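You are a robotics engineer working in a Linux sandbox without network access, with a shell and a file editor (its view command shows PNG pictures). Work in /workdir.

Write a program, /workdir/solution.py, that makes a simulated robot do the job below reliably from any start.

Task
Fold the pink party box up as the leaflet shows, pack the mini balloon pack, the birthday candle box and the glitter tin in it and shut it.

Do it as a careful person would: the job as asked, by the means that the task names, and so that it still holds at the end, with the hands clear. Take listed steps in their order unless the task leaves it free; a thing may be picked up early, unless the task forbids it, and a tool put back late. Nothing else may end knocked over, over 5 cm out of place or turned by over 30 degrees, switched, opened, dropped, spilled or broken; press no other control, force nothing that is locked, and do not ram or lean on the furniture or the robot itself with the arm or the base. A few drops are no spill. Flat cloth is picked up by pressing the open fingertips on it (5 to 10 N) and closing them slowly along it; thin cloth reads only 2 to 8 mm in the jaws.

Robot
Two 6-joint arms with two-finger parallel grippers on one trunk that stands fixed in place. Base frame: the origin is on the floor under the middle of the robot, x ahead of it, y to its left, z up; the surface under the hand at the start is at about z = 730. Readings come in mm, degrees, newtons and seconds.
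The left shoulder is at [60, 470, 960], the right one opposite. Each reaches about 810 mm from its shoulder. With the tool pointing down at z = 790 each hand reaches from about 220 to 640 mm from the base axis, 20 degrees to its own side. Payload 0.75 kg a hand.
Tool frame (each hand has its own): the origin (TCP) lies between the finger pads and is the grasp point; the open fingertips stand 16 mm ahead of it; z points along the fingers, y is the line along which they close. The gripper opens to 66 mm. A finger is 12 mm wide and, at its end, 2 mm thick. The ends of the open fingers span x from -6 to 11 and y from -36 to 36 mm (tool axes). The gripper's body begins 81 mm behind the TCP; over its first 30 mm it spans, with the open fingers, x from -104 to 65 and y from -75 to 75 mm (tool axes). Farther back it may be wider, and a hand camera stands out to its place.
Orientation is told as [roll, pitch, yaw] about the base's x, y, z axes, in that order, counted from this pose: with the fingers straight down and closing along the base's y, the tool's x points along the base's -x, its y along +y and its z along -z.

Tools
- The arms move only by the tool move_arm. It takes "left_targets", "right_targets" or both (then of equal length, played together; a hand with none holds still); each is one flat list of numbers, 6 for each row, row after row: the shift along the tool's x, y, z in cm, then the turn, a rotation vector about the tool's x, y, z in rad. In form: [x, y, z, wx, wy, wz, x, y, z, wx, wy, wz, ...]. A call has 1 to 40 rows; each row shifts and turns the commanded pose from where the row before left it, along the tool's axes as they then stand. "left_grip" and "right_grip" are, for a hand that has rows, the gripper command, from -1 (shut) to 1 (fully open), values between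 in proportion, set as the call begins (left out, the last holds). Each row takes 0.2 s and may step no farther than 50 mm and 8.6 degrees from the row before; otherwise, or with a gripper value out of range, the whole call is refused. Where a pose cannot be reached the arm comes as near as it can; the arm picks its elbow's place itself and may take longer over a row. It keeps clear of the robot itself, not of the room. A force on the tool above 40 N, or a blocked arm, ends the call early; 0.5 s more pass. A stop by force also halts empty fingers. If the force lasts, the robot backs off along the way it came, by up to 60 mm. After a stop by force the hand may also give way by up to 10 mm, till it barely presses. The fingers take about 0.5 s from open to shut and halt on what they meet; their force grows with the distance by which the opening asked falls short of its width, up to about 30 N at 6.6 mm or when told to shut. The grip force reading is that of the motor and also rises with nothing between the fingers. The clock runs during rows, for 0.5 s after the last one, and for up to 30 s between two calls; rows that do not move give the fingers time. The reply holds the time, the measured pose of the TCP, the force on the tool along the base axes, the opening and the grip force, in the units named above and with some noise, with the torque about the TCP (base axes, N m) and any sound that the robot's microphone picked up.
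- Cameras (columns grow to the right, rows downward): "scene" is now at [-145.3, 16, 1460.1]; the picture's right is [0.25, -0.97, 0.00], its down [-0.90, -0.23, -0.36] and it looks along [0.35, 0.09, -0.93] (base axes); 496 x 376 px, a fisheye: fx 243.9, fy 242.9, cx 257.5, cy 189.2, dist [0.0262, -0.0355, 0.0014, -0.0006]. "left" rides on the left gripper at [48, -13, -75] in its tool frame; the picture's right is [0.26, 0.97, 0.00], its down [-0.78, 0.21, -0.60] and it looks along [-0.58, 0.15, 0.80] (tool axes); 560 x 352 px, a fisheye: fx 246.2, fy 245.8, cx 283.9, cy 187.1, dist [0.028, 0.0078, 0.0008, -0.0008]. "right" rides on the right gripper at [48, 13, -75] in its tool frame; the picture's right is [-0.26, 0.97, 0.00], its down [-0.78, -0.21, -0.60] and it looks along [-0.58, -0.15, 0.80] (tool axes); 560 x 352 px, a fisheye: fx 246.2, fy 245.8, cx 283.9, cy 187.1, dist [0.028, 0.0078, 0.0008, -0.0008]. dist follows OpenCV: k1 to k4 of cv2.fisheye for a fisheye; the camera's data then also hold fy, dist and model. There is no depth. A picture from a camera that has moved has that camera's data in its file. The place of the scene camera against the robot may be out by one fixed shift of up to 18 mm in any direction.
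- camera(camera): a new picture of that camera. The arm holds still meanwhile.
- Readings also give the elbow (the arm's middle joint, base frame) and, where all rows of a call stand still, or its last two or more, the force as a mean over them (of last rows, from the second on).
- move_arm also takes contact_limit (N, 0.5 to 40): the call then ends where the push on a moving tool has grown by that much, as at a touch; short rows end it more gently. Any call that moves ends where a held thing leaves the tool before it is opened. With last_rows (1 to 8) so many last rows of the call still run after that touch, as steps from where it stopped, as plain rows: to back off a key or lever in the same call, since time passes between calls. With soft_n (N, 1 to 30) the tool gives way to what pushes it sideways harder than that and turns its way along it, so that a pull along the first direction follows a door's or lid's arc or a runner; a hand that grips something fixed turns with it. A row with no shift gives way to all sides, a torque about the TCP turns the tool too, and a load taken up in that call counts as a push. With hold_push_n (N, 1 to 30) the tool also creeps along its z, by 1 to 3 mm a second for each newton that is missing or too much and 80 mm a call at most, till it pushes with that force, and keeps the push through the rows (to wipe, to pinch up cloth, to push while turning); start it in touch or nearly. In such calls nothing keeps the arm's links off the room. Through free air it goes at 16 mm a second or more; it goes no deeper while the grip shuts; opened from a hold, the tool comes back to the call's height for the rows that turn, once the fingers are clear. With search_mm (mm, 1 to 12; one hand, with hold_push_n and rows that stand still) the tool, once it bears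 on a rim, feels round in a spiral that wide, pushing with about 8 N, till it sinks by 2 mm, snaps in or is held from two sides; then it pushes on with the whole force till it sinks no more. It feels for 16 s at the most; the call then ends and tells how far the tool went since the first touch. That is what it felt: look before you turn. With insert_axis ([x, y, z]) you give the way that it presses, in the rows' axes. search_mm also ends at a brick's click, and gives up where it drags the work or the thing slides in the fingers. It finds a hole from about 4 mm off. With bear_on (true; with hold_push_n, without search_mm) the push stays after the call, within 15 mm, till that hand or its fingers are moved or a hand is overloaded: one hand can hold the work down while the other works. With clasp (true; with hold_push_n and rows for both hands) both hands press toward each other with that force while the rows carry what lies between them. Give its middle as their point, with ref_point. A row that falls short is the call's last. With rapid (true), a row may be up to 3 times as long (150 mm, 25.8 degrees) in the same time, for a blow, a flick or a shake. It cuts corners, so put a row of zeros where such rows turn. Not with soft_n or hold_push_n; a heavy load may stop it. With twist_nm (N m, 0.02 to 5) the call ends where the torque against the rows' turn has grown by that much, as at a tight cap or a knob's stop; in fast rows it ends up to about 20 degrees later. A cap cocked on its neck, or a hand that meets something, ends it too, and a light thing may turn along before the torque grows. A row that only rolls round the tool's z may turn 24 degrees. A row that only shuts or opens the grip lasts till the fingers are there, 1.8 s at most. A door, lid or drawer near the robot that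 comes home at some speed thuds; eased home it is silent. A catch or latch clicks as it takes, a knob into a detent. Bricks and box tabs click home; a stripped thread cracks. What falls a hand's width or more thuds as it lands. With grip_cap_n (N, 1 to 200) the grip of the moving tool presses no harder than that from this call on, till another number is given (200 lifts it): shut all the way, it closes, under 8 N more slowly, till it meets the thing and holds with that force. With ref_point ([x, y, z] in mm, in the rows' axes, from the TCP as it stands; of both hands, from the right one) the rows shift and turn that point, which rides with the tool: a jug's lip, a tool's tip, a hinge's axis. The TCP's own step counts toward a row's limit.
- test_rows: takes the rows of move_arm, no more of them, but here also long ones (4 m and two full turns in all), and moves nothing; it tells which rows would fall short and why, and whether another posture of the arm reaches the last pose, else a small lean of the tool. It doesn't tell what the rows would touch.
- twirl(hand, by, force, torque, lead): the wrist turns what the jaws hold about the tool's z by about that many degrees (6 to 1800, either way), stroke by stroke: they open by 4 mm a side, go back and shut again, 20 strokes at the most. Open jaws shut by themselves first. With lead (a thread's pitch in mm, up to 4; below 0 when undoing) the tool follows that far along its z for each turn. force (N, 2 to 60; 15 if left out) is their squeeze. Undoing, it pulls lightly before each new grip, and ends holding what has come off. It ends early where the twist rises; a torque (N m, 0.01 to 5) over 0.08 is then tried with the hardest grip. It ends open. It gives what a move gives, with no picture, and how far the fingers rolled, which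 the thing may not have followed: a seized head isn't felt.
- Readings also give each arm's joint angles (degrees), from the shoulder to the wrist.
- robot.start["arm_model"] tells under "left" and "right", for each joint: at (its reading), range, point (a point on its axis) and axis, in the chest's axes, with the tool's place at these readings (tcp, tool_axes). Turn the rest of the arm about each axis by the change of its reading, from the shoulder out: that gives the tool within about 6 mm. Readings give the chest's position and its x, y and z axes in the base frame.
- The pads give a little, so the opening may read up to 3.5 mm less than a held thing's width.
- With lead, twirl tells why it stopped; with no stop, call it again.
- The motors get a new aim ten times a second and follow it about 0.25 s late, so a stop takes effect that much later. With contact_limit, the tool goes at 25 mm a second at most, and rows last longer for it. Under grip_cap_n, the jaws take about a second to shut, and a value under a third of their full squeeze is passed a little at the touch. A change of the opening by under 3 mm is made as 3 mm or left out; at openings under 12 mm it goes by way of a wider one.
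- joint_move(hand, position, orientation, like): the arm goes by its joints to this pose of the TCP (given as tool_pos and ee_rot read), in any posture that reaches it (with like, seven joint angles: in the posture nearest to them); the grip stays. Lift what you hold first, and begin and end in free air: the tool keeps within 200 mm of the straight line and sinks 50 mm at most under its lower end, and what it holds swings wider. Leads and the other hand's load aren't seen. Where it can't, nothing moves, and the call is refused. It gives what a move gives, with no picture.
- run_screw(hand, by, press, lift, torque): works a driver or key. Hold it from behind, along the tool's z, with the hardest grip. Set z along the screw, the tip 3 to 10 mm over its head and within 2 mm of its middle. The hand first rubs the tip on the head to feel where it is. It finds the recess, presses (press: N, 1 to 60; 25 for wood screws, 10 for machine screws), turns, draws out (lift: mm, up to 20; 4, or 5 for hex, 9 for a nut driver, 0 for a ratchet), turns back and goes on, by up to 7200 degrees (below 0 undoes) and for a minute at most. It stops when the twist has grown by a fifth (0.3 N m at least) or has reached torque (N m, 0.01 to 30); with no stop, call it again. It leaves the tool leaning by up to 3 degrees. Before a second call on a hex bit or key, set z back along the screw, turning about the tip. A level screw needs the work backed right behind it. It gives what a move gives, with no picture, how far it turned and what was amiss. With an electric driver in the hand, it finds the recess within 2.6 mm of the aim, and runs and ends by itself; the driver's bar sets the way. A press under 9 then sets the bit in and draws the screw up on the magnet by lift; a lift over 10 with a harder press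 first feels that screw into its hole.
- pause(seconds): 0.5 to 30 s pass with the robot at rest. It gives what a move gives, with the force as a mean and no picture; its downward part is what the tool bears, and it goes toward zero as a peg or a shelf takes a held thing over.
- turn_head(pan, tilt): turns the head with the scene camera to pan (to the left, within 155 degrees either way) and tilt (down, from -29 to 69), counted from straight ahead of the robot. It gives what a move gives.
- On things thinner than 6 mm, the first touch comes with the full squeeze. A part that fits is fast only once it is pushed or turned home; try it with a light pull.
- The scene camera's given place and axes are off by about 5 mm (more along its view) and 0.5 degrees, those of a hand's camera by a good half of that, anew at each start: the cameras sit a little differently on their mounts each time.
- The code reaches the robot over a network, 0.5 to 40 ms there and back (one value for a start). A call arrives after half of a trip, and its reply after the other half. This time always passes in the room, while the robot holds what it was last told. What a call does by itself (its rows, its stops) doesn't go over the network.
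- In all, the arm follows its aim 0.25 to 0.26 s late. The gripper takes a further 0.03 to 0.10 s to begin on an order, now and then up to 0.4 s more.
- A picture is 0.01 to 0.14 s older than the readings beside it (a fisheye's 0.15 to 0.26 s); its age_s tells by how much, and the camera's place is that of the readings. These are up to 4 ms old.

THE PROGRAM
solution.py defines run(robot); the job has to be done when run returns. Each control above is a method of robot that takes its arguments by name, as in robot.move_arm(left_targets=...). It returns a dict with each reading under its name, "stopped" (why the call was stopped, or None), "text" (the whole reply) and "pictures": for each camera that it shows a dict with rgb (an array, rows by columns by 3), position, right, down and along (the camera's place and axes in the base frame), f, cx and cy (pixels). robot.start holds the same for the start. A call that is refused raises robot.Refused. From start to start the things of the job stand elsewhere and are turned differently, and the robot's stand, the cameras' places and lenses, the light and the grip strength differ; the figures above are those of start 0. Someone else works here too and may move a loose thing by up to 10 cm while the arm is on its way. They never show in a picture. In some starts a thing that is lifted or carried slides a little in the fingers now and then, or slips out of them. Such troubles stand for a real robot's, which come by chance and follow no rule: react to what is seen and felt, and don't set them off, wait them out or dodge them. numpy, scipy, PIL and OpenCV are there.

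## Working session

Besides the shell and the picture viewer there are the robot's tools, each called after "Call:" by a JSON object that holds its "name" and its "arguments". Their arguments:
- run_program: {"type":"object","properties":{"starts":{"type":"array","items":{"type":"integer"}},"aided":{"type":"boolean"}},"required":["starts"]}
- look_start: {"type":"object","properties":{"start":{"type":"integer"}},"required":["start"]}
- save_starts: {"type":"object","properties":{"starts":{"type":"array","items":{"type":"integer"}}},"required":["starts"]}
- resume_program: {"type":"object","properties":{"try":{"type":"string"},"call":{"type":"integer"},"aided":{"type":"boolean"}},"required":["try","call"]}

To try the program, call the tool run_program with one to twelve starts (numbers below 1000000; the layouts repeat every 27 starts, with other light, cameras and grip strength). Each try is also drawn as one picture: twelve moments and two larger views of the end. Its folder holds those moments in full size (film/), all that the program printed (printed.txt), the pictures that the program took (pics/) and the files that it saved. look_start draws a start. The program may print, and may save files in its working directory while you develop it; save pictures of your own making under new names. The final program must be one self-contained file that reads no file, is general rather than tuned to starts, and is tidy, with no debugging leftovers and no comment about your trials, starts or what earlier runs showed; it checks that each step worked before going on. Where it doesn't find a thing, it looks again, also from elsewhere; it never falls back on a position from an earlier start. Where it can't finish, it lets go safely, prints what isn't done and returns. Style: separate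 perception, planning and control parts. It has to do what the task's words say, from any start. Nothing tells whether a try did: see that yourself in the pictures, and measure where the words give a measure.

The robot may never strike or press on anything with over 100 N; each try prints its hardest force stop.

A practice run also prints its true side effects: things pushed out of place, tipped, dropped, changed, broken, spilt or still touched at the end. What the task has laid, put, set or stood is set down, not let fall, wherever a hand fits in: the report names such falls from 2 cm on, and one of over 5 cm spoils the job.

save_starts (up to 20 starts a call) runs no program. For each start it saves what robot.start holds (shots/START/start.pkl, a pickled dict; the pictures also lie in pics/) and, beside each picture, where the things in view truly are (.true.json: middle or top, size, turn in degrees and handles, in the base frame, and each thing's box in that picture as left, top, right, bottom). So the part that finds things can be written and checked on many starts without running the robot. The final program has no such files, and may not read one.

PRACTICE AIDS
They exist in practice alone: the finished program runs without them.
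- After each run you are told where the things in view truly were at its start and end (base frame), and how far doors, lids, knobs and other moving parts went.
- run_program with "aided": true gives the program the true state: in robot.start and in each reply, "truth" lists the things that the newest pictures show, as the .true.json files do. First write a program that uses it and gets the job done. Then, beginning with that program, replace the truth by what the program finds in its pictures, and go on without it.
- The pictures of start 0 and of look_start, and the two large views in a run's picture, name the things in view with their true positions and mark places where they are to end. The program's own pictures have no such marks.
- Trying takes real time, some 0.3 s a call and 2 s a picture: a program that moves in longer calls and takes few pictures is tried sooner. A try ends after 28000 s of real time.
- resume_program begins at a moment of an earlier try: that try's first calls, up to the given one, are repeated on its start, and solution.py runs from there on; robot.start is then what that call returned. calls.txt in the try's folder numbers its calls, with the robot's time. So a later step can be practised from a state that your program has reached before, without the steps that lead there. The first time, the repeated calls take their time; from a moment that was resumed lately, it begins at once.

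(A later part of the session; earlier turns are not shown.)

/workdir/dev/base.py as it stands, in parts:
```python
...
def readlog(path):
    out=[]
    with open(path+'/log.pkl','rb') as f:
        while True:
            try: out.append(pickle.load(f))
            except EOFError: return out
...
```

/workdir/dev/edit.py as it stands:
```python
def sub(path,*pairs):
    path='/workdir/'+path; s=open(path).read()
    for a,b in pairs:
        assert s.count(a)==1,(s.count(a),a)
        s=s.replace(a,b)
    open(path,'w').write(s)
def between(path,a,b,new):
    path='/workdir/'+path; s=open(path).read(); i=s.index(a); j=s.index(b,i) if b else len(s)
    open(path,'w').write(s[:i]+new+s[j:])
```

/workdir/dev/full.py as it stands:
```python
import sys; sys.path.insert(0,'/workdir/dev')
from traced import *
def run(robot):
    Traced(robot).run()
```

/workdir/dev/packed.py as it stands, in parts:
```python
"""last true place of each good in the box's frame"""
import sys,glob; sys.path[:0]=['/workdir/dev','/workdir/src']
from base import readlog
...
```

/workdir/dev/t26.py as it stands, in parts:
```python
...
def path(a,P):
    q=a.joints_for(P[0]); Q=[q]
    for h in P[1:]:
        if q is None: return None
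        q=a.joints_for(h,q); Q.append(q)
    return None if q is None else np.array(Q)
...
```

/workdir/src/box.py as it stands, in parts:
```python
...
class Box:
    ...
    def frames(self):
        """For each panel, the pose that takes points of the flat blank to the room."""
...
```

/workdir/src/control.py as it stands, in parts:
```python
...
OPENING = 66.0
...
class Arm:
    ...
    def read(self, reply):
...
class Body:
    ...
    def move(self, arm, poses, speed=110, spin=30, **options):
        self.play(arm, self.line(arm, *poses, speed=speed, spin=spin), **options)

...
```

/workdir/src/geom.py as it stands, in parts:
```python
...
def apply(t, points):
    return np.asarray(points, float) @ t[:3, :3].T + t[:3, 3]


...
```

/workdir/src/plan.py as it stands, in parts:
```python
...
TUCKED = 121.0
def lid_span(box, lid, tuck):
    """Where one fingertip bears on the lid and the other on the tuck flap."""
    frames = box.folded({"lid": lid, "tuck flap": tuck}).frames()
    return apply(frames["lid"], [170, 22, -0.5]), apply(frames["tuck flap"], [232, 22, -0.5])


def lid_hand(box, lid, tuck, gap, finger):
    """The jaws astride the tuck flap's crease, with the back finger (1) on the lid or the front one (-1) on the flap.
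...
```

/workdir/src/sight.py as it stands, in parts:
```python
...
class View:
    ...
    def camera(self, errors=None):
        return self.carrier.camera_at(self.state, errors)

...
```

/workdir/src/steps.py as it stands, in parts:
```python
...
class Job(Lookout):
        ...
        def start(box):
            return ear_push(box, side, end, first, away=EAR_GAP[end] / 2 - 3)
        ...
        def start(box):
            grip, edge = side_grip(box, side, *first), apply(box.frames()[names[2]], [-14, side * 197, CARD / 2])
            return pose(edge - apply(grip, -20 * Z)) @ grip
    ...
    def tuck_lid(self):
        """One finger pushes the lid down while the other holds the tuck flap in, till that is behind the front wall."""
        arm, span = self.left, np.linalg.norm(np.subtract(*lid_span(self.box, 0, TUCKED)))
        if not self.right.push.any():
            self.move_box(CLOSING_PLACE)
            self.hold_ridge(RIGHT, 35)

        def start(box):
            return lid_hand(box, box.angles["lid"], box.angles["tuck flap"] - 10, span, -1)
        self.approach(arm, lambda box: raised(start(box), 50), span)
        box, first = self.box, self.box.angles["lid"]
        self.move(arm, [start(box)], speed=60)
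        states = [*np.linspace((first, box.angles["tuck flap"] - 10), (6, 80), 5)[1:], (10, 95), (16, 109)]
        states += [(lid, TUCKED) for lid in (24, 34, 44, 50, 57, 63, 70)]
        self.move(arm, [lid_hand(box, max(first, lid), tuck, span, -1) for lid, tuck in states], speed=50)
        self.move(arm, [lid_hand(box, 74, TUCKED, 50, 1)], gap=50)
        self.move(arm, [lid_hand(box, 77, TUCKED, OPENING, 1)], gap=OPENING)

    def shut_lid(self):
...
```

Call:
{"name": "run_program", "arguments": {"starts": [211,130]}}

```text
start 211: the program ran to its end; ended at 262 s after 237 calls; force stops 0; side effects: none; picture: runs/101_start211/film.png
truly, at the start (base frame, mm): pink party box middle [265.0, 278.0, 731.0], turned -126.0 degrees; mini balloon pack middle [436.0, -194.0, 747.0], turned -116.0 degrees; pink party box inside top [268.0, 275.0, 733.0], turned -126.0 degrees; birthday candle box middle [289.0, -108.0, 747.0], turned -123.0 degrees; glitter tin middle [363.0, -151.0, 747.0], turned -120.0 degrees; pink party box left back ear middle [388.0, 314.0, 731.0], turned to 0.0 degrees (shut 90.0, open 0.0); pink party box left lid wing middle [446.0, 259.0, 731.0], turned to 0.0 degrees (shut 90.0, open 0.0); pink party box back wall middle [329.0, 231.0, 731.0], turned to -0.0 degrees (shut 90.0, open 0.0); pink party box left outer wall middle [331.0, 367.0, 731.0], turned to -0.0 degrees (shut 90.0, open 0.0); pink party box left wall top middle [349.0, 392.0, 731.0], turned to -0.0 degrees (shut 90.0, open 0.0); pink party box lid middle [391.0, 185.0, 731.0], turned to -0.0 degrees (shut 90.0, open 0.0); pink party box left inner wall middle [367.0, 416.0, 731.0], turned to -0.0 degrees (shut 90.0, open 0.0); pink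 party box tuck flap middle [451.0, 141.0, 731.0], turned to -0.0 degrees (shut 90.0, open 0.0); pink party box left front ear middle [263.0, 406.0, 731.0], turned to -0.0 degrees (shut 90.0, open 0.0); pink party box right lid wing middle [337.0, 111.0, 731.0], turned to 0.0 degrees (shut 90.0, open 0.0); pink party box right back ear middle [267.0, 149.0, 731.0], turned to 0.0 degrees (shut 90.0, open 0.0)
truly, at the end (base frame, mm): pink party box middle [268.0, 278.0, 731.0], turned -132.0 degrees; mini balloon pack middle [436.0, -194.0, 747.0], turned -116.0 degrees; pink party box inside top [271.0, 276.0, 733.0], turned -132.0 degrees; birthday candle box middle [289.0, -108.0, 747.0], turned -123.0 degrees; glitter tin middle [363.0, -151.0, 747.0], turned -120.0 degrees; pink party box back wall middle [326.0, 225.0, 732.0], turned to 0.0 degrees (shut 90.0, open 0.0); pink party box front wall middle [210.0, 332.0, 732.0], turned to 0.3 degrees (shut 90.0, open 0.0); pink party box right outer wall middle [193.0, 197.0, 732.0], turned to 0.1 degrees (shut 90.0, open 0.0); pink party box right back ear middle [256.0, 151.0, 732.0], turned to 0.4 degrees (shut 90.0, open 0.0); pink party box left outer wall middle [343.0, 360.0, 732.0], turned to 0.3 degrees (shut 90.0, open 0.0); pink party box left back ear middle [394.0, 302.0, 732.0], turned to 0.4 degrees (shut 90.0, open 0.0); pink party box lid middle [383.0, 173.0, 732.0], turned to -0.0 degrees (shut 90.0, open 0.0); pink party box right wall top middle [172.0, 174.0, 732.0], turned to 0.0 degrees (shut 90.0, open 0.0); pink party box right front ear middle [142.0, 255.0, 732.0], turned to 0.3 degrees (shut 90.0, open 0.0); pink party box left front ear middle [280.0, 406.0, 732.0], turned to 0.1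 degrees (shut 90.0, open 0.0); pink party box left wall top middle [364.0, 383.0, 732.0], turned to -0.0 degrees (shut 90.0, open 0.0)
truly, parts that move: pink party box left back ear turns from 90 (shut) to 0 (open) degrees: 0 at the start, 0 to 0.4 on the way, 0.4 at the end; pink party box left lid wing turns from 90 (shut) to 0 (open) degrees: 0 at the start, 0 to 0.2 on the way, 0.2 at the end; pink party box back wall turns from 90 (shut) to 0 (open) degrees: -0 at the start, -0 to 0.2 on the way, 0 at the end; pink party box left outer wall turns from 90 (shut) to 0 (open) degrees: -0 at the start, -0 to 0.9 on the way, 0.3 at the end; pink party box left wall top turns from 90 (shut) to 0 (open) degrees: -0 at the start, -0 to -0 on the way, -0 at the end; pink party box lid turns from 90 (shut) to 0 (open) degrees: -0 at the start, -0.2 to -0 on the way, -0 at the end; pink party box left inner wall turns from 90 (shut) to 0 (open) degrees: -0 at the start, -0 to -0 on the way, -0 at the end; pink party box tuck flap turns from 90 (shut) to 0 (open) degrees: -0 at the start, -0 to -0 on the way, -0 at the end
12 [23 17] ok F1[-9 6 4] [96 -57] [88 -51 -6]
12 [11 11] ok F1[10 -6 12] [-96 56] [-90 52 2]
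12 [18 14] ok F1[-12 7 13] [98 -59] [93 -55 -2]
12 [14 14] ok F1[11 -8 17] [-99 59] [-82 50 2]
12 [17 15] ok F1[-11 7 11] [87 -54] [86 -52 -2]
12 [16 15] ok F1[12 -8 15] [-103 60] [-85 48 3]
12 [9 9] ok F1[-10 7 8] [86 -51] [79 -41 -3]
12 [16 16] ok F1[12 -6 15] [-97 54] [-84 49 2]
12 [21 16] ok F1[-10 6 11] [91 -58] [86 -55 -3]
12 [16 17] ok F1[11 -7 13] [-98 60] [-88 55 2]
12 [14 14] ok F1[-11 8 15] [93 -58] [89 -59 -2]
12 [14 14] ok F1[12 -5 13] [-100 64] [-89 59 -0]

start 130: the program ran to its end; ended at 259 s after 237 calls; force stops 0; side effects: none; picture: runs/101_start130/film.png
truly, at the start (base frame, mm): pink party box middle [265.0, 278.0, 731.0], turned -126.0 degrees; mini balloon pack middle [436.0, -194.0, 747.0], turned -116.0 degrees; pink party box inside top [268.0, 275.0, 733.0], turned -126.0 degrees; birthday candle box middle [289.0, -108.0, 747.0], turned -123.0 degrees; glitter tin middle [363.0, -151.0, 747.0], turned -120.0 degrees; pink party box left back ear middle [388.0, 314.0, 731.0], turned to 0.0 degrees (shut 90.0, open 0.0); pink party box back wall middle [329.0, 231.0, 731.0], turned to -0.0 degrees (shut 90.0, open 0.0); pink party box left lid wing middle [446.0, 259.0, 731.0], turned to 0.0 degrees (shut 90.0, open 0.0); pink party box left outer wall middle [331.0, 367.0, 731.0], turned to -0.0 degrees (shut 90.0, open 0.0); pink party box lid middle [391.0, 185.0, 731.0], turned to -0.0 degrees (shut 90.0, open 0.0); pink party box left wall top middle [349.0, 392.0, 731.0], turned to -0.0 degrees (shut 90.0, open 0.0); pink party box left inner wall middle [367.0, 416.0, 731.0], turned to -0.0 degrees (shut 90.0, open 0.0); pink party box tuck flap middle [451.0, 141.0, 731.0], turned to -0.0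 degrees (shut 90.0, open 0.0); pink party box right back ear middle [267.0, 149.0, 731.0], turned to 0.0 degrees (shut 90.0, open 0.0); pink party box left front ear middle [263.0, 406.0, 731.0], turned to -0.0 degrees (shut 90.0, open 0.0); pink party box right lid wing middle [337.0, 111.0, 731.0], turned to 0.0 degrees (shut 90.0, open 0.0)
truly, at the end (base frame, mm): pink party box middle [270.0, 273.0, 731.0], turned -126.0 degrees; mini balloon pack middle [436.0, -194.0, 747.0], turned -116.0 degrees; pink party box inside top [273.0, 271.0, 733.0], turned -126.0 degrees; birthday candle box middle [289.0, -108.0, 747.0], turned -123.0 degrees; glitter tin middle [363.0, -151.0, 747.0], turned -120.0 degrees; pink party box back wall middle [335.0, 227.0, 732.0], turned to 0.0 degrees (shut 90.0, open 0.0); pink party box front wall middle [206.0, 319.0, 732.0], turned to 0.3 degrees (shut 90.0, open 0.0); pink party box right outer wall middle [206.0, 183.0, 732.0], turned to 0.2 degrees (shut 90.0, open 0.0); pink party box right back ear middle [274.0, 145.0, 732.0], turned to 0.4 degrees (shut 90.0, open 0.0); pink party box left outer wall middle [335.0, 364.0, 732.0], turned to 0.1 degrees (shut 90.0, open 0.0); pink party box left back ear middle [393.0, 311.0, 732.0], turned to 0.1 degrees (shut 90.0, open 0.0); pink party box lid middle [398.0, 182.0, 732.0], turned to -0.0 degrees (shut 90.0, open 0.0); pink party box right wall top middle [188.0, 158.0, 732.0], turned to 0.0 degrees (shut 90.0, open 0.0); pink party box right front ear middle [148.0, 235.0, 732.0], turned to 0.4 degrees (shut 90.0, open 0.0); pink party box left front ear middle [267.0, 402.0, 732.0], turned to 0.0 degrees (shut 90.0, open 0.0); pink party box left wall top middle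 [353.0, 389.0, 732.0], turned to -0.0 degrees (shut 90.0, open 0.0)
truly, parts that move: pink party box left back ear turns from 90 (shut) to 0 (open) degrees: 0 at the start, 0 to 0.1 on the way, 0.1 at the end; pink party box back wall turns from 90 (shut) to 0 (open) degrees: -0 at the start, -0 to 0.1 on the way, 0 at the end; pink party box left lid wing turns from 90 (shut) to 0 (open) degrees: 0 at the start, 0 to 0.3 on the way, 0.3 at the end; pink party box left outer wall turns from 90 (shut) to 0 (open) degrees: -0 at the start, -0 to 0.4 on the way, 0.1 at the end; pink party box lid turns from 90 (shut) to 0 (open) degrees: -0 at the start, -0.1 to -0 on the way, -0 at the end; pink party box left wall top turns from 90 (shut) to 0 (open) degrees: -0 at the start, -0 to -0 on the way, -0 at the end; pink party box left inner wall turns from 90 (shut) to 0 (open) degrees: -0 at the start, -0 to -0 on the way, -0 at the end; pink party box tuck flap turns from 90 (shut) to 0 (open) degrees: -0 at the start, -0 to -0 on the way, -0 at the end
12 [21 20] ok F1[-11 7 11] [96 -56] [94 -56 -2]
12 [14 14] ok F1[12 -6 15] [-102 62] [-85 54 1]
12 [17 15] ok F1[-11 8 14] [87 -53] [86 -52 -2]
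12 [16 16] ok F1[11 -6 13] [-103 60] [-84 50 2]
12 [16 14] ok F1[-11 7 13] [85 -50] [80 -49 -2]
12 [15 16] ok F1[11 -7 13] [-100 60] [-87 54 2]
12 [13 12] ok F1[-13 9 16] [91 -55] [87 -56 -1]
12 [11 11] ok F1[11 -6 13] [-100 62] [-92 57 3]
12 [13 12] ok F1[-10 7 10] [97 -57] [82 -49 -1]
12 [13 13] ok F1[11 -6 14] [-89 53] [-80 47 1]
12 [19 17] ok F1[-10 6 10] [95 -54] [91 -51 -2]
12 [17 16] ok F1[9 -6 12] [-100 58] [-87 48 3]
```

```bash
cd /workdir && tail -75 runs/098_start203/calls.txt | awk '{printf "%s:%s(%s) ", $1, substr($4,1,4), $2}'; cat > solution.py <<'E'
def run(robot):
    t=robot.camera(camera="scene")['truth']; t=t['things'] if isinstance(t,dict) else t
    robot.camera(camera="left"); robot.camera(camera="right")
    print([(x['name'][15:],x['now']) for x in t if 'now' in x and any(k in x['name'] for k in('lid','tuck','front wall','back wall'))], robot.start['left_finger_gap'], robot.start['left_contact_force'])
E
echo; grep -h "tuck_lid" runs/097_start14[2-7]/trace.txt | grep -v LOOK | cut -c1-150
```

```text
486:came(760.5) 487:move(769.4) 488:move(770.3) 489:came(770.3) 490:paus(771.3) 491:came(771.3) 492:move(773.0) 493:move(777.5) 494:move(778.2) 495:move(778.9) 496:move(780.2) 497:move(781.3) 498:paus(789.8) 499:move(792.5) 500:move(794.0) 501:move(801.4) 502:came(801.4) 503:paus(802.4) 504:came(802.4) 505:paus(803.4) 506:came(803.4) 507:move(804.2) 508:move(805.3) 509:move(806.0) 510:move(807.3) 511:move(811.8) 512:move(816.0) 513:came(816.0) 514:move(819.1) 515:paus(820.1) 516:came(820.1) 517:move(826.6) 518:paus(827.6) 519:came(827.6) 520:move(832.1) 521:move(834.9) 522:paus(835.9) 523:came(835.9) 524:move(842.4) 525:paus(843.4) 526:came(843.4) 527:move(849.0) 528:move(853.8) 529:came(853.8) 530:paus(854.8) 531:came(854.8) 532:move(856.2) 533:move(857.1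) 534:move(857.8) 535:move(858.5) 536:move(862.5) 537:came(862.5) 538:paus(863.5) 539:came(863.5) 540:move(865.0) 541:move(868.3) 542:move(869.5) 543:move(870.2) 544:move(871.6) 545:move(872.7) 546:paus(881.2) 547:move(883.9) 548:move(885.6) 549:move(893.2) 550:came(893.2) 551:paus(894.2) 552:came(894.2) 553:paus(895.2) 554:came(895.2) 555:move(896.2) 556:move(897.3) 557:move(898.0) 558:move(899.3) 559:move(903.9) 560:move(908.2) 
475 773s swing<approach:39<tuck_lid l [43 20 247] e[-1 -2 28] g35.2 F[1 -1 2] 
476 774s swing<approach:39<tuck_lid l [41 21 217] e[-3 -1 -1] g35.2 F[1 -1 4] 
480 776s tuck_lid:595<shut_lid l [41 21 168] e[-3 -2 -1] g35.2 F[1 -0 5] tf=47
481 781s tuck_lid:598<shut_lid l [-25 19 73] e[-3 -3 2] g35.0 F[-1 1 10] lid=72 tf=119
482 782s tuck_lid:599<shut_lid l [-29 23 72] e[4 -3 0] g50.4 F[6 -7 -0] tf=103
483 783s tuck_lid:600<shut_lid l [-40 26 66] e[1 -0 -1] g66.0 F[5 -5 1] 
485 784s swing<approach:39<tuck_lid l [50 18 254] e[1 -3 32] g35.1 F[3 -1 4] 
486 785s swing<approach:39<tuck_lid l [47 20 219] e[-1 -1 -2] g35.1 F[5 -3 3] 
490 788s tuck_lid:595<shut_lid l [45 19 173] e[-1 -1 2] g35.1 F[2 -0 3] 
491 793s tuck_lid:598<shut_lid l [-35 17 73] e[-4 -2 3] g35.9 F[-2 1 8] lid=73 tf=108 box[328 104 -0 -0]
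492 794s tuck_lid:599<shut_lid l [-39 21 74] e[2 -1 3] g49.9 F[6 -8 -4] lid=70 tf=102
493 795s tuck_lid:600<shut_lid l [-44 22 70] e[6 -1 4] g66.0 F[6 -7 0] 
475 761s swing<approach:39<tuck_lid l [52 22 252] e[2 -1 30] g35.5 F[1 -1 4] 
476 762s swing<approach:39<tuck_lid l [50 22 222] e[-0 -0 0] g35.5 F[2 -1 3] 
480 765s tuck_lid:595<shut_lid l [49 23 172] e[-1 1 -0] g35.5 F[1 -0 3] 
481 769s tuck_lid:598<shut_lid l [-28 19 74] e[-4 -2 2] g36.5 F[-2 0 9] lid=72 tf=114
482 770s tuck_lid:599<shut_lid l [-32 23 74] e[3 -2 2] g50.6 F[6 -9 -2] lid=69 tf=102
483 771s tuck_lid:600<shut_lid l [-37 26 70] e[7 0 2] g65.9 F[8 -6 -1] bw=91
474 759s swing<approach:39<tuck_lid l [48 18 249] e[1 -1 32] g34.6 F[1 -0 3] 
475 760s swing<approach:39<tuck_lid l [47 19 219] e[0 0 2] g34.6 F[2 0 3] 
479 763s tuck_lid:595<shut_lid l [46 19 169] e[-1 -0 2] g34.8 F[1 -1 4] tf=50
480 767s tuck_lid:598<shut_lid l [-19 16 75] e[-3 -3 3] g35.9 F[-2 0 9] lid=72 tf=118
481 768s tuck_lid:599<shut_lid l [-22 22 75] e[4 -1 3] g50.1 F[8 -6 -2] lid=68 tf=103
482 769s tuck_lid:600<shut_lid l [-29 24 72] e[7 1 4] g66.0 F[7 -4 -1] 
486 771s swing<approach:39<tuck_lid l [59 24 251] e[-0 -1 29] g35.0 F[2 -0 4] 
487 772s swing<approach:39<tuck_lid l [57 25 223] e[-2 0 1] g35.0 F[1 -1 3] 
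491 775s tuck_lid:595<shut_lid l [59 25 172] e[-0 0 -0] g35.0 F[1 -2 4] 
492 779s tuck_lid:598<shut_lid l [-20 22 73] e[-3 -2 2] g36.3 F[-2 1 10] lid=73 tf=118
493 780s tuck_lid:599<shut_lid l [-26 27 73] e[2 -1 1] g50.6 F[6 -8 -2] lid=69 tf=103
494 782s tuck_lid:600<shut_lid l [-31 29 69] e[6 1 2] g65.9 F[7 -7 -1] 
488 775s swing<approach:39<tuck_lid l [52 19 252] e[-1 -1 31] g35.0 F[1 -0 3] 
489 775s swing<approach:39<tuck_lid l [51 20 223] e[-1 -0 1] g35.0 F[1 -1 3] 
493 778s tuck_lid:595<shut_lid l [51 20 172] e[-1 -0 0] g35.0 F[2 0 3] 
494 783s tuck_lid:598<shut_lid l [-27 18 71] e[-5 -2 0] g36.1 F[-2 2 8] lid=75 tf=113
495 784s tuck_lid:599<shut_lid l [-32 21 72] e[2 -3 0] g50.1 F[6 -7 -3] lid=72 tf=102
496 785s tuck_lid:600<shut_lid l [-38 22 69] e[4 -2 1] g66.1 F[4 -5 -2] 
```

```bash
cd /workdir && for d in runs/09[457]_start*; do python3 - $d <<'E'
import sys,re
L=open(sys.argv[1]+'/trace.txt').read().split('\n')
i=max(k for k,l in enumerate(L) if '== shut_lid' in l)
pre=[m for l in L[:i+5] for m in re.findall(r'box\[([^]]*)\]',l)][-1]
bw=[m for l in L[:i+5] for m in re.findall(r' bw=(\d+)',l)][-1]; lid=[m for l in L[:i+5] for m in re.findall(r' lid=(-?\d+)',l)]
out=[]
for l in L[i:]:
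    if 'LOOK' in l and 'tuck_lid' in l: out.append(re.search(r'err\S.*',l).group(0))
    if 'tuck_lid' in l and 'lid=7' in l and 'g3' in l: out.append(l.split('shut_lid l ')[1])
print(sys.argv[1][-3:],'pre',pre,'bw',bw,'lid',lid[-1:] ,' | '.join(out))
E
done
```

```text
120 pre 322 104 0 3 bw 88 lid [] err[-1.8 0.8 -0.3][-0.4 0.1 -0.1] lfe=84(89) lwt=89(84) liw=102(95) | [-23 21 73] e[-1 -2 2] g36.7 F[-3 1 10] lid=73 tf=120 box[323 104 -0 -0]
121 pre 321 107 1 1 bw 89 lid ['0'] err[-2.7 4.0 0.3][-0.1 0.1 -0.1] rlwg=100(94) | [-28 26 70] e[-4 -1 1] g36.0 F[-2 1 9] lid=76 tf=112
122 pre 322 107 0 -0 bw 89 lid ['0'] err[-3.0 -1.1 -0.1][-0.1 0.1 -0.1] lfe=84(89) liw=102(94) rwt=83(90) rlwg=81(95) | [-25 19 75] e[-2 -2 4] g35.2 F[-2 2 11] lid=70 tf=122
123 pre 323 103 1 -0 bw 90 lid ['1'] err[-2.5 3.3 0.1][-0.1 -0.1 -0.1] tf=35(40) lwt=88(83) liw=102(96) | [-31 20 74] e[-6 -5 3] g36.4 F[-2 0 7] lid=74 tf=102 box[325 104 0 0]
124 pre 313 107 0 -0 bw 90 lid ['3'] err[5.4 1.6 0.4][0.0 0.1 0.3] lid=8(2) tf=47(42) liw=101(94) llwg=105(97) rlwg=107(95) | [-21 23 71] e[-4 -1 1] g34.8 F[-3 3 8] lid=74 tf=114 box[316 108 0 -0]
125 pre 319 103 1 -0 bw 89 lid ['-0'] err[1.1 2.2 0.2][-0.2 0.1 0.1] lfe=85(89) lwt=89(84) liw=102(96) | [-26 21 71] e[-6 -3 1] g36.3 F[-2 0 8] lid=75 tf=107
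126 pre 315 105 -0 1 bw 89 lid [] err[2.5 -2.1 -0.2][-0.3 0.0 -0.1] tf=39(43) lwt=89(84) liw=102(95) | [-18 22 72] e[0 1 1] g37.0 F[-2 3 13] lid=74 tf=120
127 pre 320 107 1 -0 bw 90 lid ['3'] err[0.6 3.6 0.2][-0.1 -0.1 1.0] lid=7(2) tf=52(43) lwt=88(84) liw=101(95) rlwg=109(95) | [-25 23 74] e[-4 -2 3] g37.0 F[-1 -1 9] lid=71 tf=111
128 pre 326 99 0 1 bw 91 lid ['92'] 
129 pre 317 107 1 0 bw 90 lid [] err[-0.2 0.9 -0.2][-0.3 0.1 -0.4] lwt=89(84) liw=102(95) rlwg=82(96) | [-28 23 69] e[-5 -1 1] g36.0 F[-2 2 8] lid=76 tf=106
130 pre 317 105 0 1 bw 90 lid ['-0'] err[2.4 -3.3 -0.2][-0.2 0.0 -0.1] lwt=89(81) | [-25 13 71] e[-5 -4 0] g35.6 F[-2 1 9] lid=74 tf=115 llwg=95
131 pre 313 105 -0 1 bw 88 lid ['1'] err[3.6 1.6 0.1][-0.1 0.3 -0.0] tf=38(43) lfe=85(89) | [-23 19 74] e[-7 -3 3] g36.0 F[-2 1 8] lid=73 tf=107
132 pre 322 106 1 2 bw 90 lid ['-2'] err[-1.4 -0.6 -0.2][-0.4 -0.2 0.2] lfe=84(89) rwt=83(87) rlwg=86(94) | [-27 19 70] e[-4 -1 -0] g35.3 F[-3 3 9] lid=75 tf=115 box[325 105 -0 -0]
133 pre 319 108 1 0 bw 89 lid ['7'] err[0.6 1.0 0.1][-0.1 0.2 0.2] lid=7(2) lfe=83(89) liw=102(92) rwt=83(87) rlwg=72(96) | [-25 22 69] e[-3 0 -0] g36.0 F[-2 1 9] lid=76 tf=113
134 pre 321 106 0 1 bw 91 lid ['8'] err[-4.7 -0.1 -0.2][-0.2 -0.0 0.5] lid=8(2) tf=53(44) lfe=84(89) liw=97(92) rlwg=103(96) | [-32 19 75] e[-7 -1 4] g36.3 F[-3 1 9] lid=72 tf=103
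135 pre 318 107 1 -0 bw 90 lid ['1'] err[2.6 -0.3 0.0][-0.2 0.1 -0.5] lwt=89(81) liw=102(98) rlwg=79(94) | [-25 18 71] e[-6 -3 2] g34.0 F[-2 0 9] lid=75 tf=112
136 pre 319 106 1 2 bw 90 lid ['-0'] err[0.4 -0.6 0.1][-0.2 -0.2 -0.5] tf=38(42) lwt=89(82) liw=102(97) | [-21 19 74] e[-2 -2 3] g36.3 F[-2 1 11] lid=70 tf=123
137 pre 307 107 0 0 bw 88 lid ['7'] err[8.4 -0.5 0.4][-0.0 -0.0 0.0] lid=7(0) tf=50(42) lwt=89(83) liw=102(96) rlwg=90(95) | [-15 18 75] e[-3 -1 3] g35.1 F[-3 1 11] lid=71 tf=122
138 pre 327 108 1 2 bw 90 lid ['-0'] err[-5.4 -0.5 -0.2][-0.3 0.0 0.1] lfe=84(89) llwg=99(95) | [-30 18 73] e[-3 -2 2] g35.5 F[-2 1 9] lid=72 tf=119
139 pre 320 112 1 -0 bw 88 lid ['7'] err[-0.7 -4.3 0.2][-0.2 -0.1 -0.6] lid=7(1) tf=50(42) lfe=84(89) lwt=89(84) liw=102(95) rlwg=83(94) | [-25 14 72] e[-3 -2 1] g36.1 F[-2 0 10] lid=75 tf=115
140 pre 314 103 0 3 bw 89 lid ['4'] err[0.9 4.0 -1.2][-0.9 -0.1 1.1] tf=38(42) lfe=84(89) liw=102(94) llwg=107(96) rwt=83(88) | [-26 25 72] e[-4 0 1] g36.2 F[-2 1 9] lid=74 tf=108 box[316 100 -1 -0]
141 pre 312 108 1 0 bw 90 lid ['3'] err[4.3 -0.9 0.4][-0.0 -0.1 0.2] lid=7(1) tf=53(42) lfe=83(89) llwg=108(96) rlwg=81(93) | [-22 17 72] e[-5 -2 1] g36.5 F[-2 2 8] lid=74 tf=112 lwt=83
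142 pre 319 105 -0 0 bw 89 lid ['6'] err[-0.4 1.4 0.3][-0.2 -0.0 0.3] lid=6(1) tf=49(41) | [-25 19 73] e[-3 -3 2] g35.0 F[-1 1 10] lid=72 tf=119
143 pre 327 105 1 2 bw 89 lid ['1'] err[-7.7 -1.8 -0.3][-0.4 0.1 -0.3] lfe=85(89) | [-35 17 73] e[-4 -2 3] g35.9 F[-2 1 8] lid=73 tf=108 box[328 104 -0 -0]
144 pre 326 103 1 -0 bw 88 lid ['0'] err[-3.6 1.1 0.3][-0.0 -0.0 0.2] tf=38(42) lfe=85(89) lwt=88(84) liw=101(95) rlwg=90(96) | [-28 19 74] e[-4 -2 2] g36.5 F[-2 0 9] lid=72 tf=114
145 pre 315 107 0 0 bw 89 lid ['7'] err[5.0 -1.6 0.2][-0.2 0.1 -0.2] lid=7(1) tf=53(42) lfe=84(89) rlwg=85(96) | [-19 16 75] e[-3 -3 3] g35.9 F[-2 0 9] lid=72 tf=118
146 pre 315 105 1 -0 bw 90 lid [] err[3.5 3.9 0.2][-0.1 0.0 0.2] lwt=88(82) liw=102(97) rlwg=99(94) | [-20 22 73] e[-3 -2 2] g36.3 F[-2 1 10] lid=73 tf=118
147 pre 316 106 0 1 bw 89 lid [] err[-1.8 -0.7 0.2][-0.1 -0.1 -0.0] lfe=85(89) | [-27 18 71] e[-5 -2 0] g36.1 F[-2 2 8] lid=75 tf=113
148 pre 323 105 1 0 bw 90 lid ['5'] err[-4.0 3.8 0.1][-0.1 -0.1 0.1] lid=5(0) lwt=89(84) rlwg=85(95)
149 pre 323 108 1 2 bw 91 lid ['5'] err[-3.7 -3.2 0.2][-0.1 -0.0 -0.2] lid=5(-0) tf=37(42) lfe=84(89) lwt=89(83) liw=101(96) rlwg=108(96) | [-30 13 77] e[-5 -4 4] g36.2 F[-2 1 9] lid=71 tf=108
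150 pre 318 102 -0 0 bw 90 lid ['-0'] err[1.1 6.3 0.1][-0.2 0.1 0.6] lwt=88(84) liw=101(96) rlwg=91(97) | [-26 23 71] e[-5 -4 0] g36.0 F[-2 -1 8] lid=76 tf=112
151 pre 316 108 1 1 bw 90 lid ['1'] err[5.2 -0.8 0.1][-0.2 -0.1 0.2] lwt=89(82) liw=102(98) rwt=83(87) | [-20 16 73] e[-3 -3 2] g35.9 F[-2 1 10] lid=72 tf=116
152 pre 319 102 0 -0 bw 89 lid ['5'] err[0.8 1.8 -0.5][-0.6 -0.0 -0.0] lfe=81(89) liw=101(94) llwg=109(97) rlwg=87(96) | [-25 21 73] e[-5 -1 1] g36.5 F[-3 2 10] fw=90 lid=74 tf=110
153 pre 309 108 -0 0 bw 89 lid ['-1'] err[5.5 -1.4 0.2][-0.1 -0.1 -0.2] tf=38(42) lwt=89(84) liw=102(95) rlwg=86(95) | [-19 20 72] e[-2 0 1] g36.7 F[-3 2 9] lid=73 tf=118
```

```bash
cd /workdir && python3 - <<'E'
import sys,glob; sys.path.insert(0,'dev')
from base import readlog
import numpy as np
R=[]
for d in sorted(glob.glob('runs/09[457]_start*')):
    L=readlog(d); tf=[];lid=[]
    for n,tag,name,k,o in L:
        if 'truth' in o:
            t=o['truth']; t=t['things'] if isinstance(t,dict) else t
            T={x['name']:x for x in t}
            if 'pink party box tuck flap' in T: tf.append(T['pink party box tuck flap']['now'])
            if 'pink party box lid' in T: lid.append(T['pink party box lid']['now'])
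    R.append((round(max(tf)),d[-3:],round(max(lid),1),round(lid[-1],1)))
for r in sorted(R): print(r,end=' ')
E
```

```text
(102, '123', 91.5, 91.5) (103, '128', 91.5, 91.5) (103, '134', 90.4, 90.3) (106, '129', 91.3, 91.3) (107, '125', 91.3, 91.3) (107, '131', 90.3, 90.3) (108, '140', 90.7, 90.7) (108, '143', 91.3, 91.3) (108, '149', 88.4, 88.4) (110, '152', 91.3, 91.3) (111, '127', 89.9, 89.9) (112, '121', 91.3, 91.3) (112, '135', 91.3, 91.3) (112, '141', 91.3, 91.3) (112, '150', 91.4, 91.4) (113, '133', 91.4, 91.4) (113, '147', 91.3, 91.3) (114, '124', 89.3, 89.3) (114, '144', 91.3, 91.3) (115, '130', 91.3, 91.3) (115, '132', 91.3, 91.3) (115, '139', 91.3, 91.3) (116, '151', 90.9, 90.9) (118, '145', 91.3, 91.3) (118, '146', 90.9, 90.9) (118, '153', 91.3, 91.3) (119, '138', 91.3, 91.3) (119, '142', 91.3, 91.3) (120, '120', 91.3, 91.3) (120, '126', 91.3, 91.3) (122, '122', 91.2, 91.2) (122, '137', 90.9, 90.9) (123, '136', 90.3, 90.3) (123, '148', 90.9, 90.9) 
```

Call:
{"name": "resume_program", "arguments": {"try": "098_start203", "call": 493, "aided": true}}

```text
start 203: the program ran to its end; ended at 778 s after 3 calls; force stops 0; side effects: partybox lid is still touched; partybox flap is still touched; partybox right side is still touched; partybox right roll is still touched; picture: runs/102_start203/film.png
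truly, at the start (base frame, mm): pink party box middle [437.0, 256.0, 731.0], turned -75.0 degrees; mini balloon pack middle [417.0, -91.0, 747.0], turned 102.0 degrees; pink party box inside top [441.0, 257.0, 733.0], turned -75.0 degrees; birthday candle box middle [585.0, -68.0, 747.0], turned 95.0 degrees; glitter tin middle [501.0, -80.0, 747.0], turned 98.0 degrees; goods board middle [501.0, -80.0, 734.0], turned 98.0 degrees; pink party box front wall middle [361.0, 236.0, 731.0], turned to 0.0 degrees (shut 90.0, open 0.0); pink party box left front ear middle [336.0, 335.0, 731.0], turned to -0.0 degrees (shut 90.0, open 0.0); pink party box right inner wall middle [481.0, 90.0, 731.0], turned to -0.0 degrees (shut 90.0, open 0.0); pink party box right front ear middle [388.0, 137.0, 731.0], turned to -0.0 degrees (shut 90.0, open 0.0); pink party box left outer wall middle [408.0, 363.0, 731.0], turned to -0.0 degrees (shut 90.0, open 0.0); pink party box right wall top middle [473.0, 119.0, 731.0], turned to -0.0 degrees (shut 90.0, open 0.0); pink party box left wall top middle [400.0, 393.0, 731.0], turned to -0.0 degrees (shut 90.0, open 0.0); pink party box right outer wall middle [465.0, 149.0, 731.0], turned to -0.0 degrees (shut 90.0, open 0.0); pink party box left inner wall middle [393.0, 422.0, 731.0], turned to -0.0 degrees (shut 90.0, open 0.0); pink party box back wall middle [513.0, 276.0, 731.0], turned to -0.0 degrees (shut 90.0, open 0.0)
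truly, at the end (base frame, mm): pink party box middle [322.0, 111.0, 731.0], turned -89.0 degrees; pink party box right wall top middle [324.0, 31.0, 787.0], turned to 82.8 degrees (shut 90.0, open 0.0); pink party box right lid wing middle [321.0, 41.0, 789.0], turned to 95.2 degrees (shut 90.0, open 0.0); pink party box tuck flap middle [287.0, 110.0, 803.0], turned to 125.3 degrees (shut 90.0, open 0.0); pink party box lid middle [328.0, 111.0, 807.0], turned to 66.0 degrees (shut 90.0, open 0.0); pink party box right outer wall middle [324.0, 28.0, 759.0], turned to 90.0 degrees (shut 90.0, open 0.0); pink party box right inner wall middle [324.0, 35.0, 761.0], turned to 96.4 degrees (shut 90.0, open 0.0); pink party box right front ear middle [295.0, 30.0, 758.0], turned to 89.5 degrees (shut 90.0, open 0.0); pink party box left wall top middle [320.0, 191.0, 787.0], turned to 84.5 degrees (shut 90.0, open 0.0); pink party box front wall middle [271.0, 110.0, 759.0], turned to 89.6 degrees (shut 90.0, open 0.0); pink party box left inner wall middle [320.0, 188.0, 760.0], turned to 94.7 degrees (shut 90.0, open 0.0); pink party box left front ear middle [291.0, 191.0, 758.0], turned to 89.4 degrees (shut 90.0, open 0.0); pink party box left outer wall middle [320.0, 195.0, 759.0], turned to 89.5 degrees (shut 90.0, open 0.0); pink party box back wall middle [374.0, 112.0, 759.0], turned to 90.0 degrees (shut 90.0, open 0.0); goods board middle [501.0, -80.0, 734.0], turned 98.0 degrees
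truly, parts that move: pink party box front wall turns from 90 (shut) to 0 (open) degrees: 0 at the start, 0 to 138.1 on the way, 89.6 at the end; pink party box left front ear turns from 90 (shut) to 0 (open) degrees: -0 at the start, -6.9 to 140 on the way, 89.4 at the end; pink party box right inner wall turns from 90 (shut) to 0 (open) degrees: -0 at the start, -3.4 to 110 on the way, 96.4 at the end; pink party box right front ear turns from 90 (shut) to 0 (open) degrees: -0 at the start, -6.9 to 134.7 on the way, 89.5 at the end; pink party box left outer wall turns from 90 (shut) to 0 (open) degrees: -0 at the start, -0.2 to 90.5 on the way, 89.5 at the end; pink party box right wall top turns from 90 (shut) to 0 (open) degrees: -0 at the start, -1.5 to 99.4 on the way, 82.8 at the end; pink party box left wall top turns from 90 (shut) to 0 (open) degrees: -0 at the start, -0 to 99 on the way, 84.5 at the end; pink party box right outer wall turns from 90 (shut) to 0 (open) degrees: -0 at the start, -7.2 to 90.4 on the way, 90 at the end
[('right lid wing', 95.2), ('tuck flap', 125.3), ('lid', 65.9), ('left lid wing', 97.3), ('front wall', 89.6)] 34.7 [-2.3, 0.4, 11.2]
```

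```bash
cd /workdir && python3 - <<'E'
import sys; sys.path.insert(0,'dev')
from edit import sub
sub('src/steps.py',('''        self.move(arm, [lid_hand(box, 74, TUCKED, 50, 1)], gap=50)
        self.move(arm, [lid_hand(box, 77, TUCKED, OPENING, 1)], gap=OPENING)
''','''        for lid, gap in ((77, span + 5), (78, span + 10), (79, span + 18), (80, OPENING)):
            self.move(arm, [lid_hand(box, lid, TUCKED, gap, 1)], gap=gap)
'''))
E
cat > /tmp/t.py <<'E'
import sys; sys.path[:0]=['/workdir/src']
from steps import *
np.set_printoptions(precision=1,suppress=True)
b=Box(0,0,0,{'back wall':90,'front wall':90}); span=np.linalg.norm(np.subtract(*lid_span(b,0,TUCKED))); print(span)
def tips(h,g): return [apply(h,[0,s*g/2,0])-[0,0,730] for s in(1,-1)]
print('end of states',tips(lid_hand(b,70,TUCKED,span,-1),span))
for lid,g in ((74,50),(77,66),(77,span+5),(78,span+10),(79,span+18),(80,66),(83,66)): print(lid,round(g),tips(lid_hand(b,lid,TUCKED,g,1),g))
print('wall top',apply(b.frames()['front wall'],[[-107.3,22,0],[-107.3,22,3]])-[0,0,730])
E
python3 /tmp/t.py; cp dev/full.py solution.py
```

```text
35.19556611687454
end of states [array([-39.3,  22. ,  64.8]), array([-5.3, 19. , 73.5])]
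74 50 [array([-57.4,  26.3,  63.6]), array([-9.1, 22. , 75.9])]
77 66 [array([-73.7,  27.7,  56.4]), array([-10. ,  22. ,  72.7])]
77 40 [array([-48.8,  25.5,  62.8]), array([-10. ,  22. ,  72.7])]
78 45 [array([-53.9,  25.9,  60.5]), array([-10.3,  22. ,  71.6])]
79 53 [array([-61.9,  26.6,  57.4]), array([-10.5,  22. ,  70.5])]
80 66 [array([-74.5,  27.7,  53.2]), array([-10.8,  22. ,  69.4])]
83 66 [array([-75.1,  27.7,  49.9]), array([-11.4,  22. ,  66.1])]
wall top [[-53.   22.   57.3]
 [-50.   22.   57.3]]
```

```bash
cd /workdir && python3 - <<'E'
import sys; sys.path.insert(0,'dev')
from edit import sub
sub('src/steps.py',('((77, span + 5), (78, span + 10), (79, span + 18), (80, OPENING))','((77, span + 5), (77, span + 11), (78, span + 19), (79, OPENING))'))
E
cat solution.py
```

```text
import sys; sys.path.insert(0,'/workdir/dev')
from traced import *
def run(robot):
    Traced(robot).run()
```

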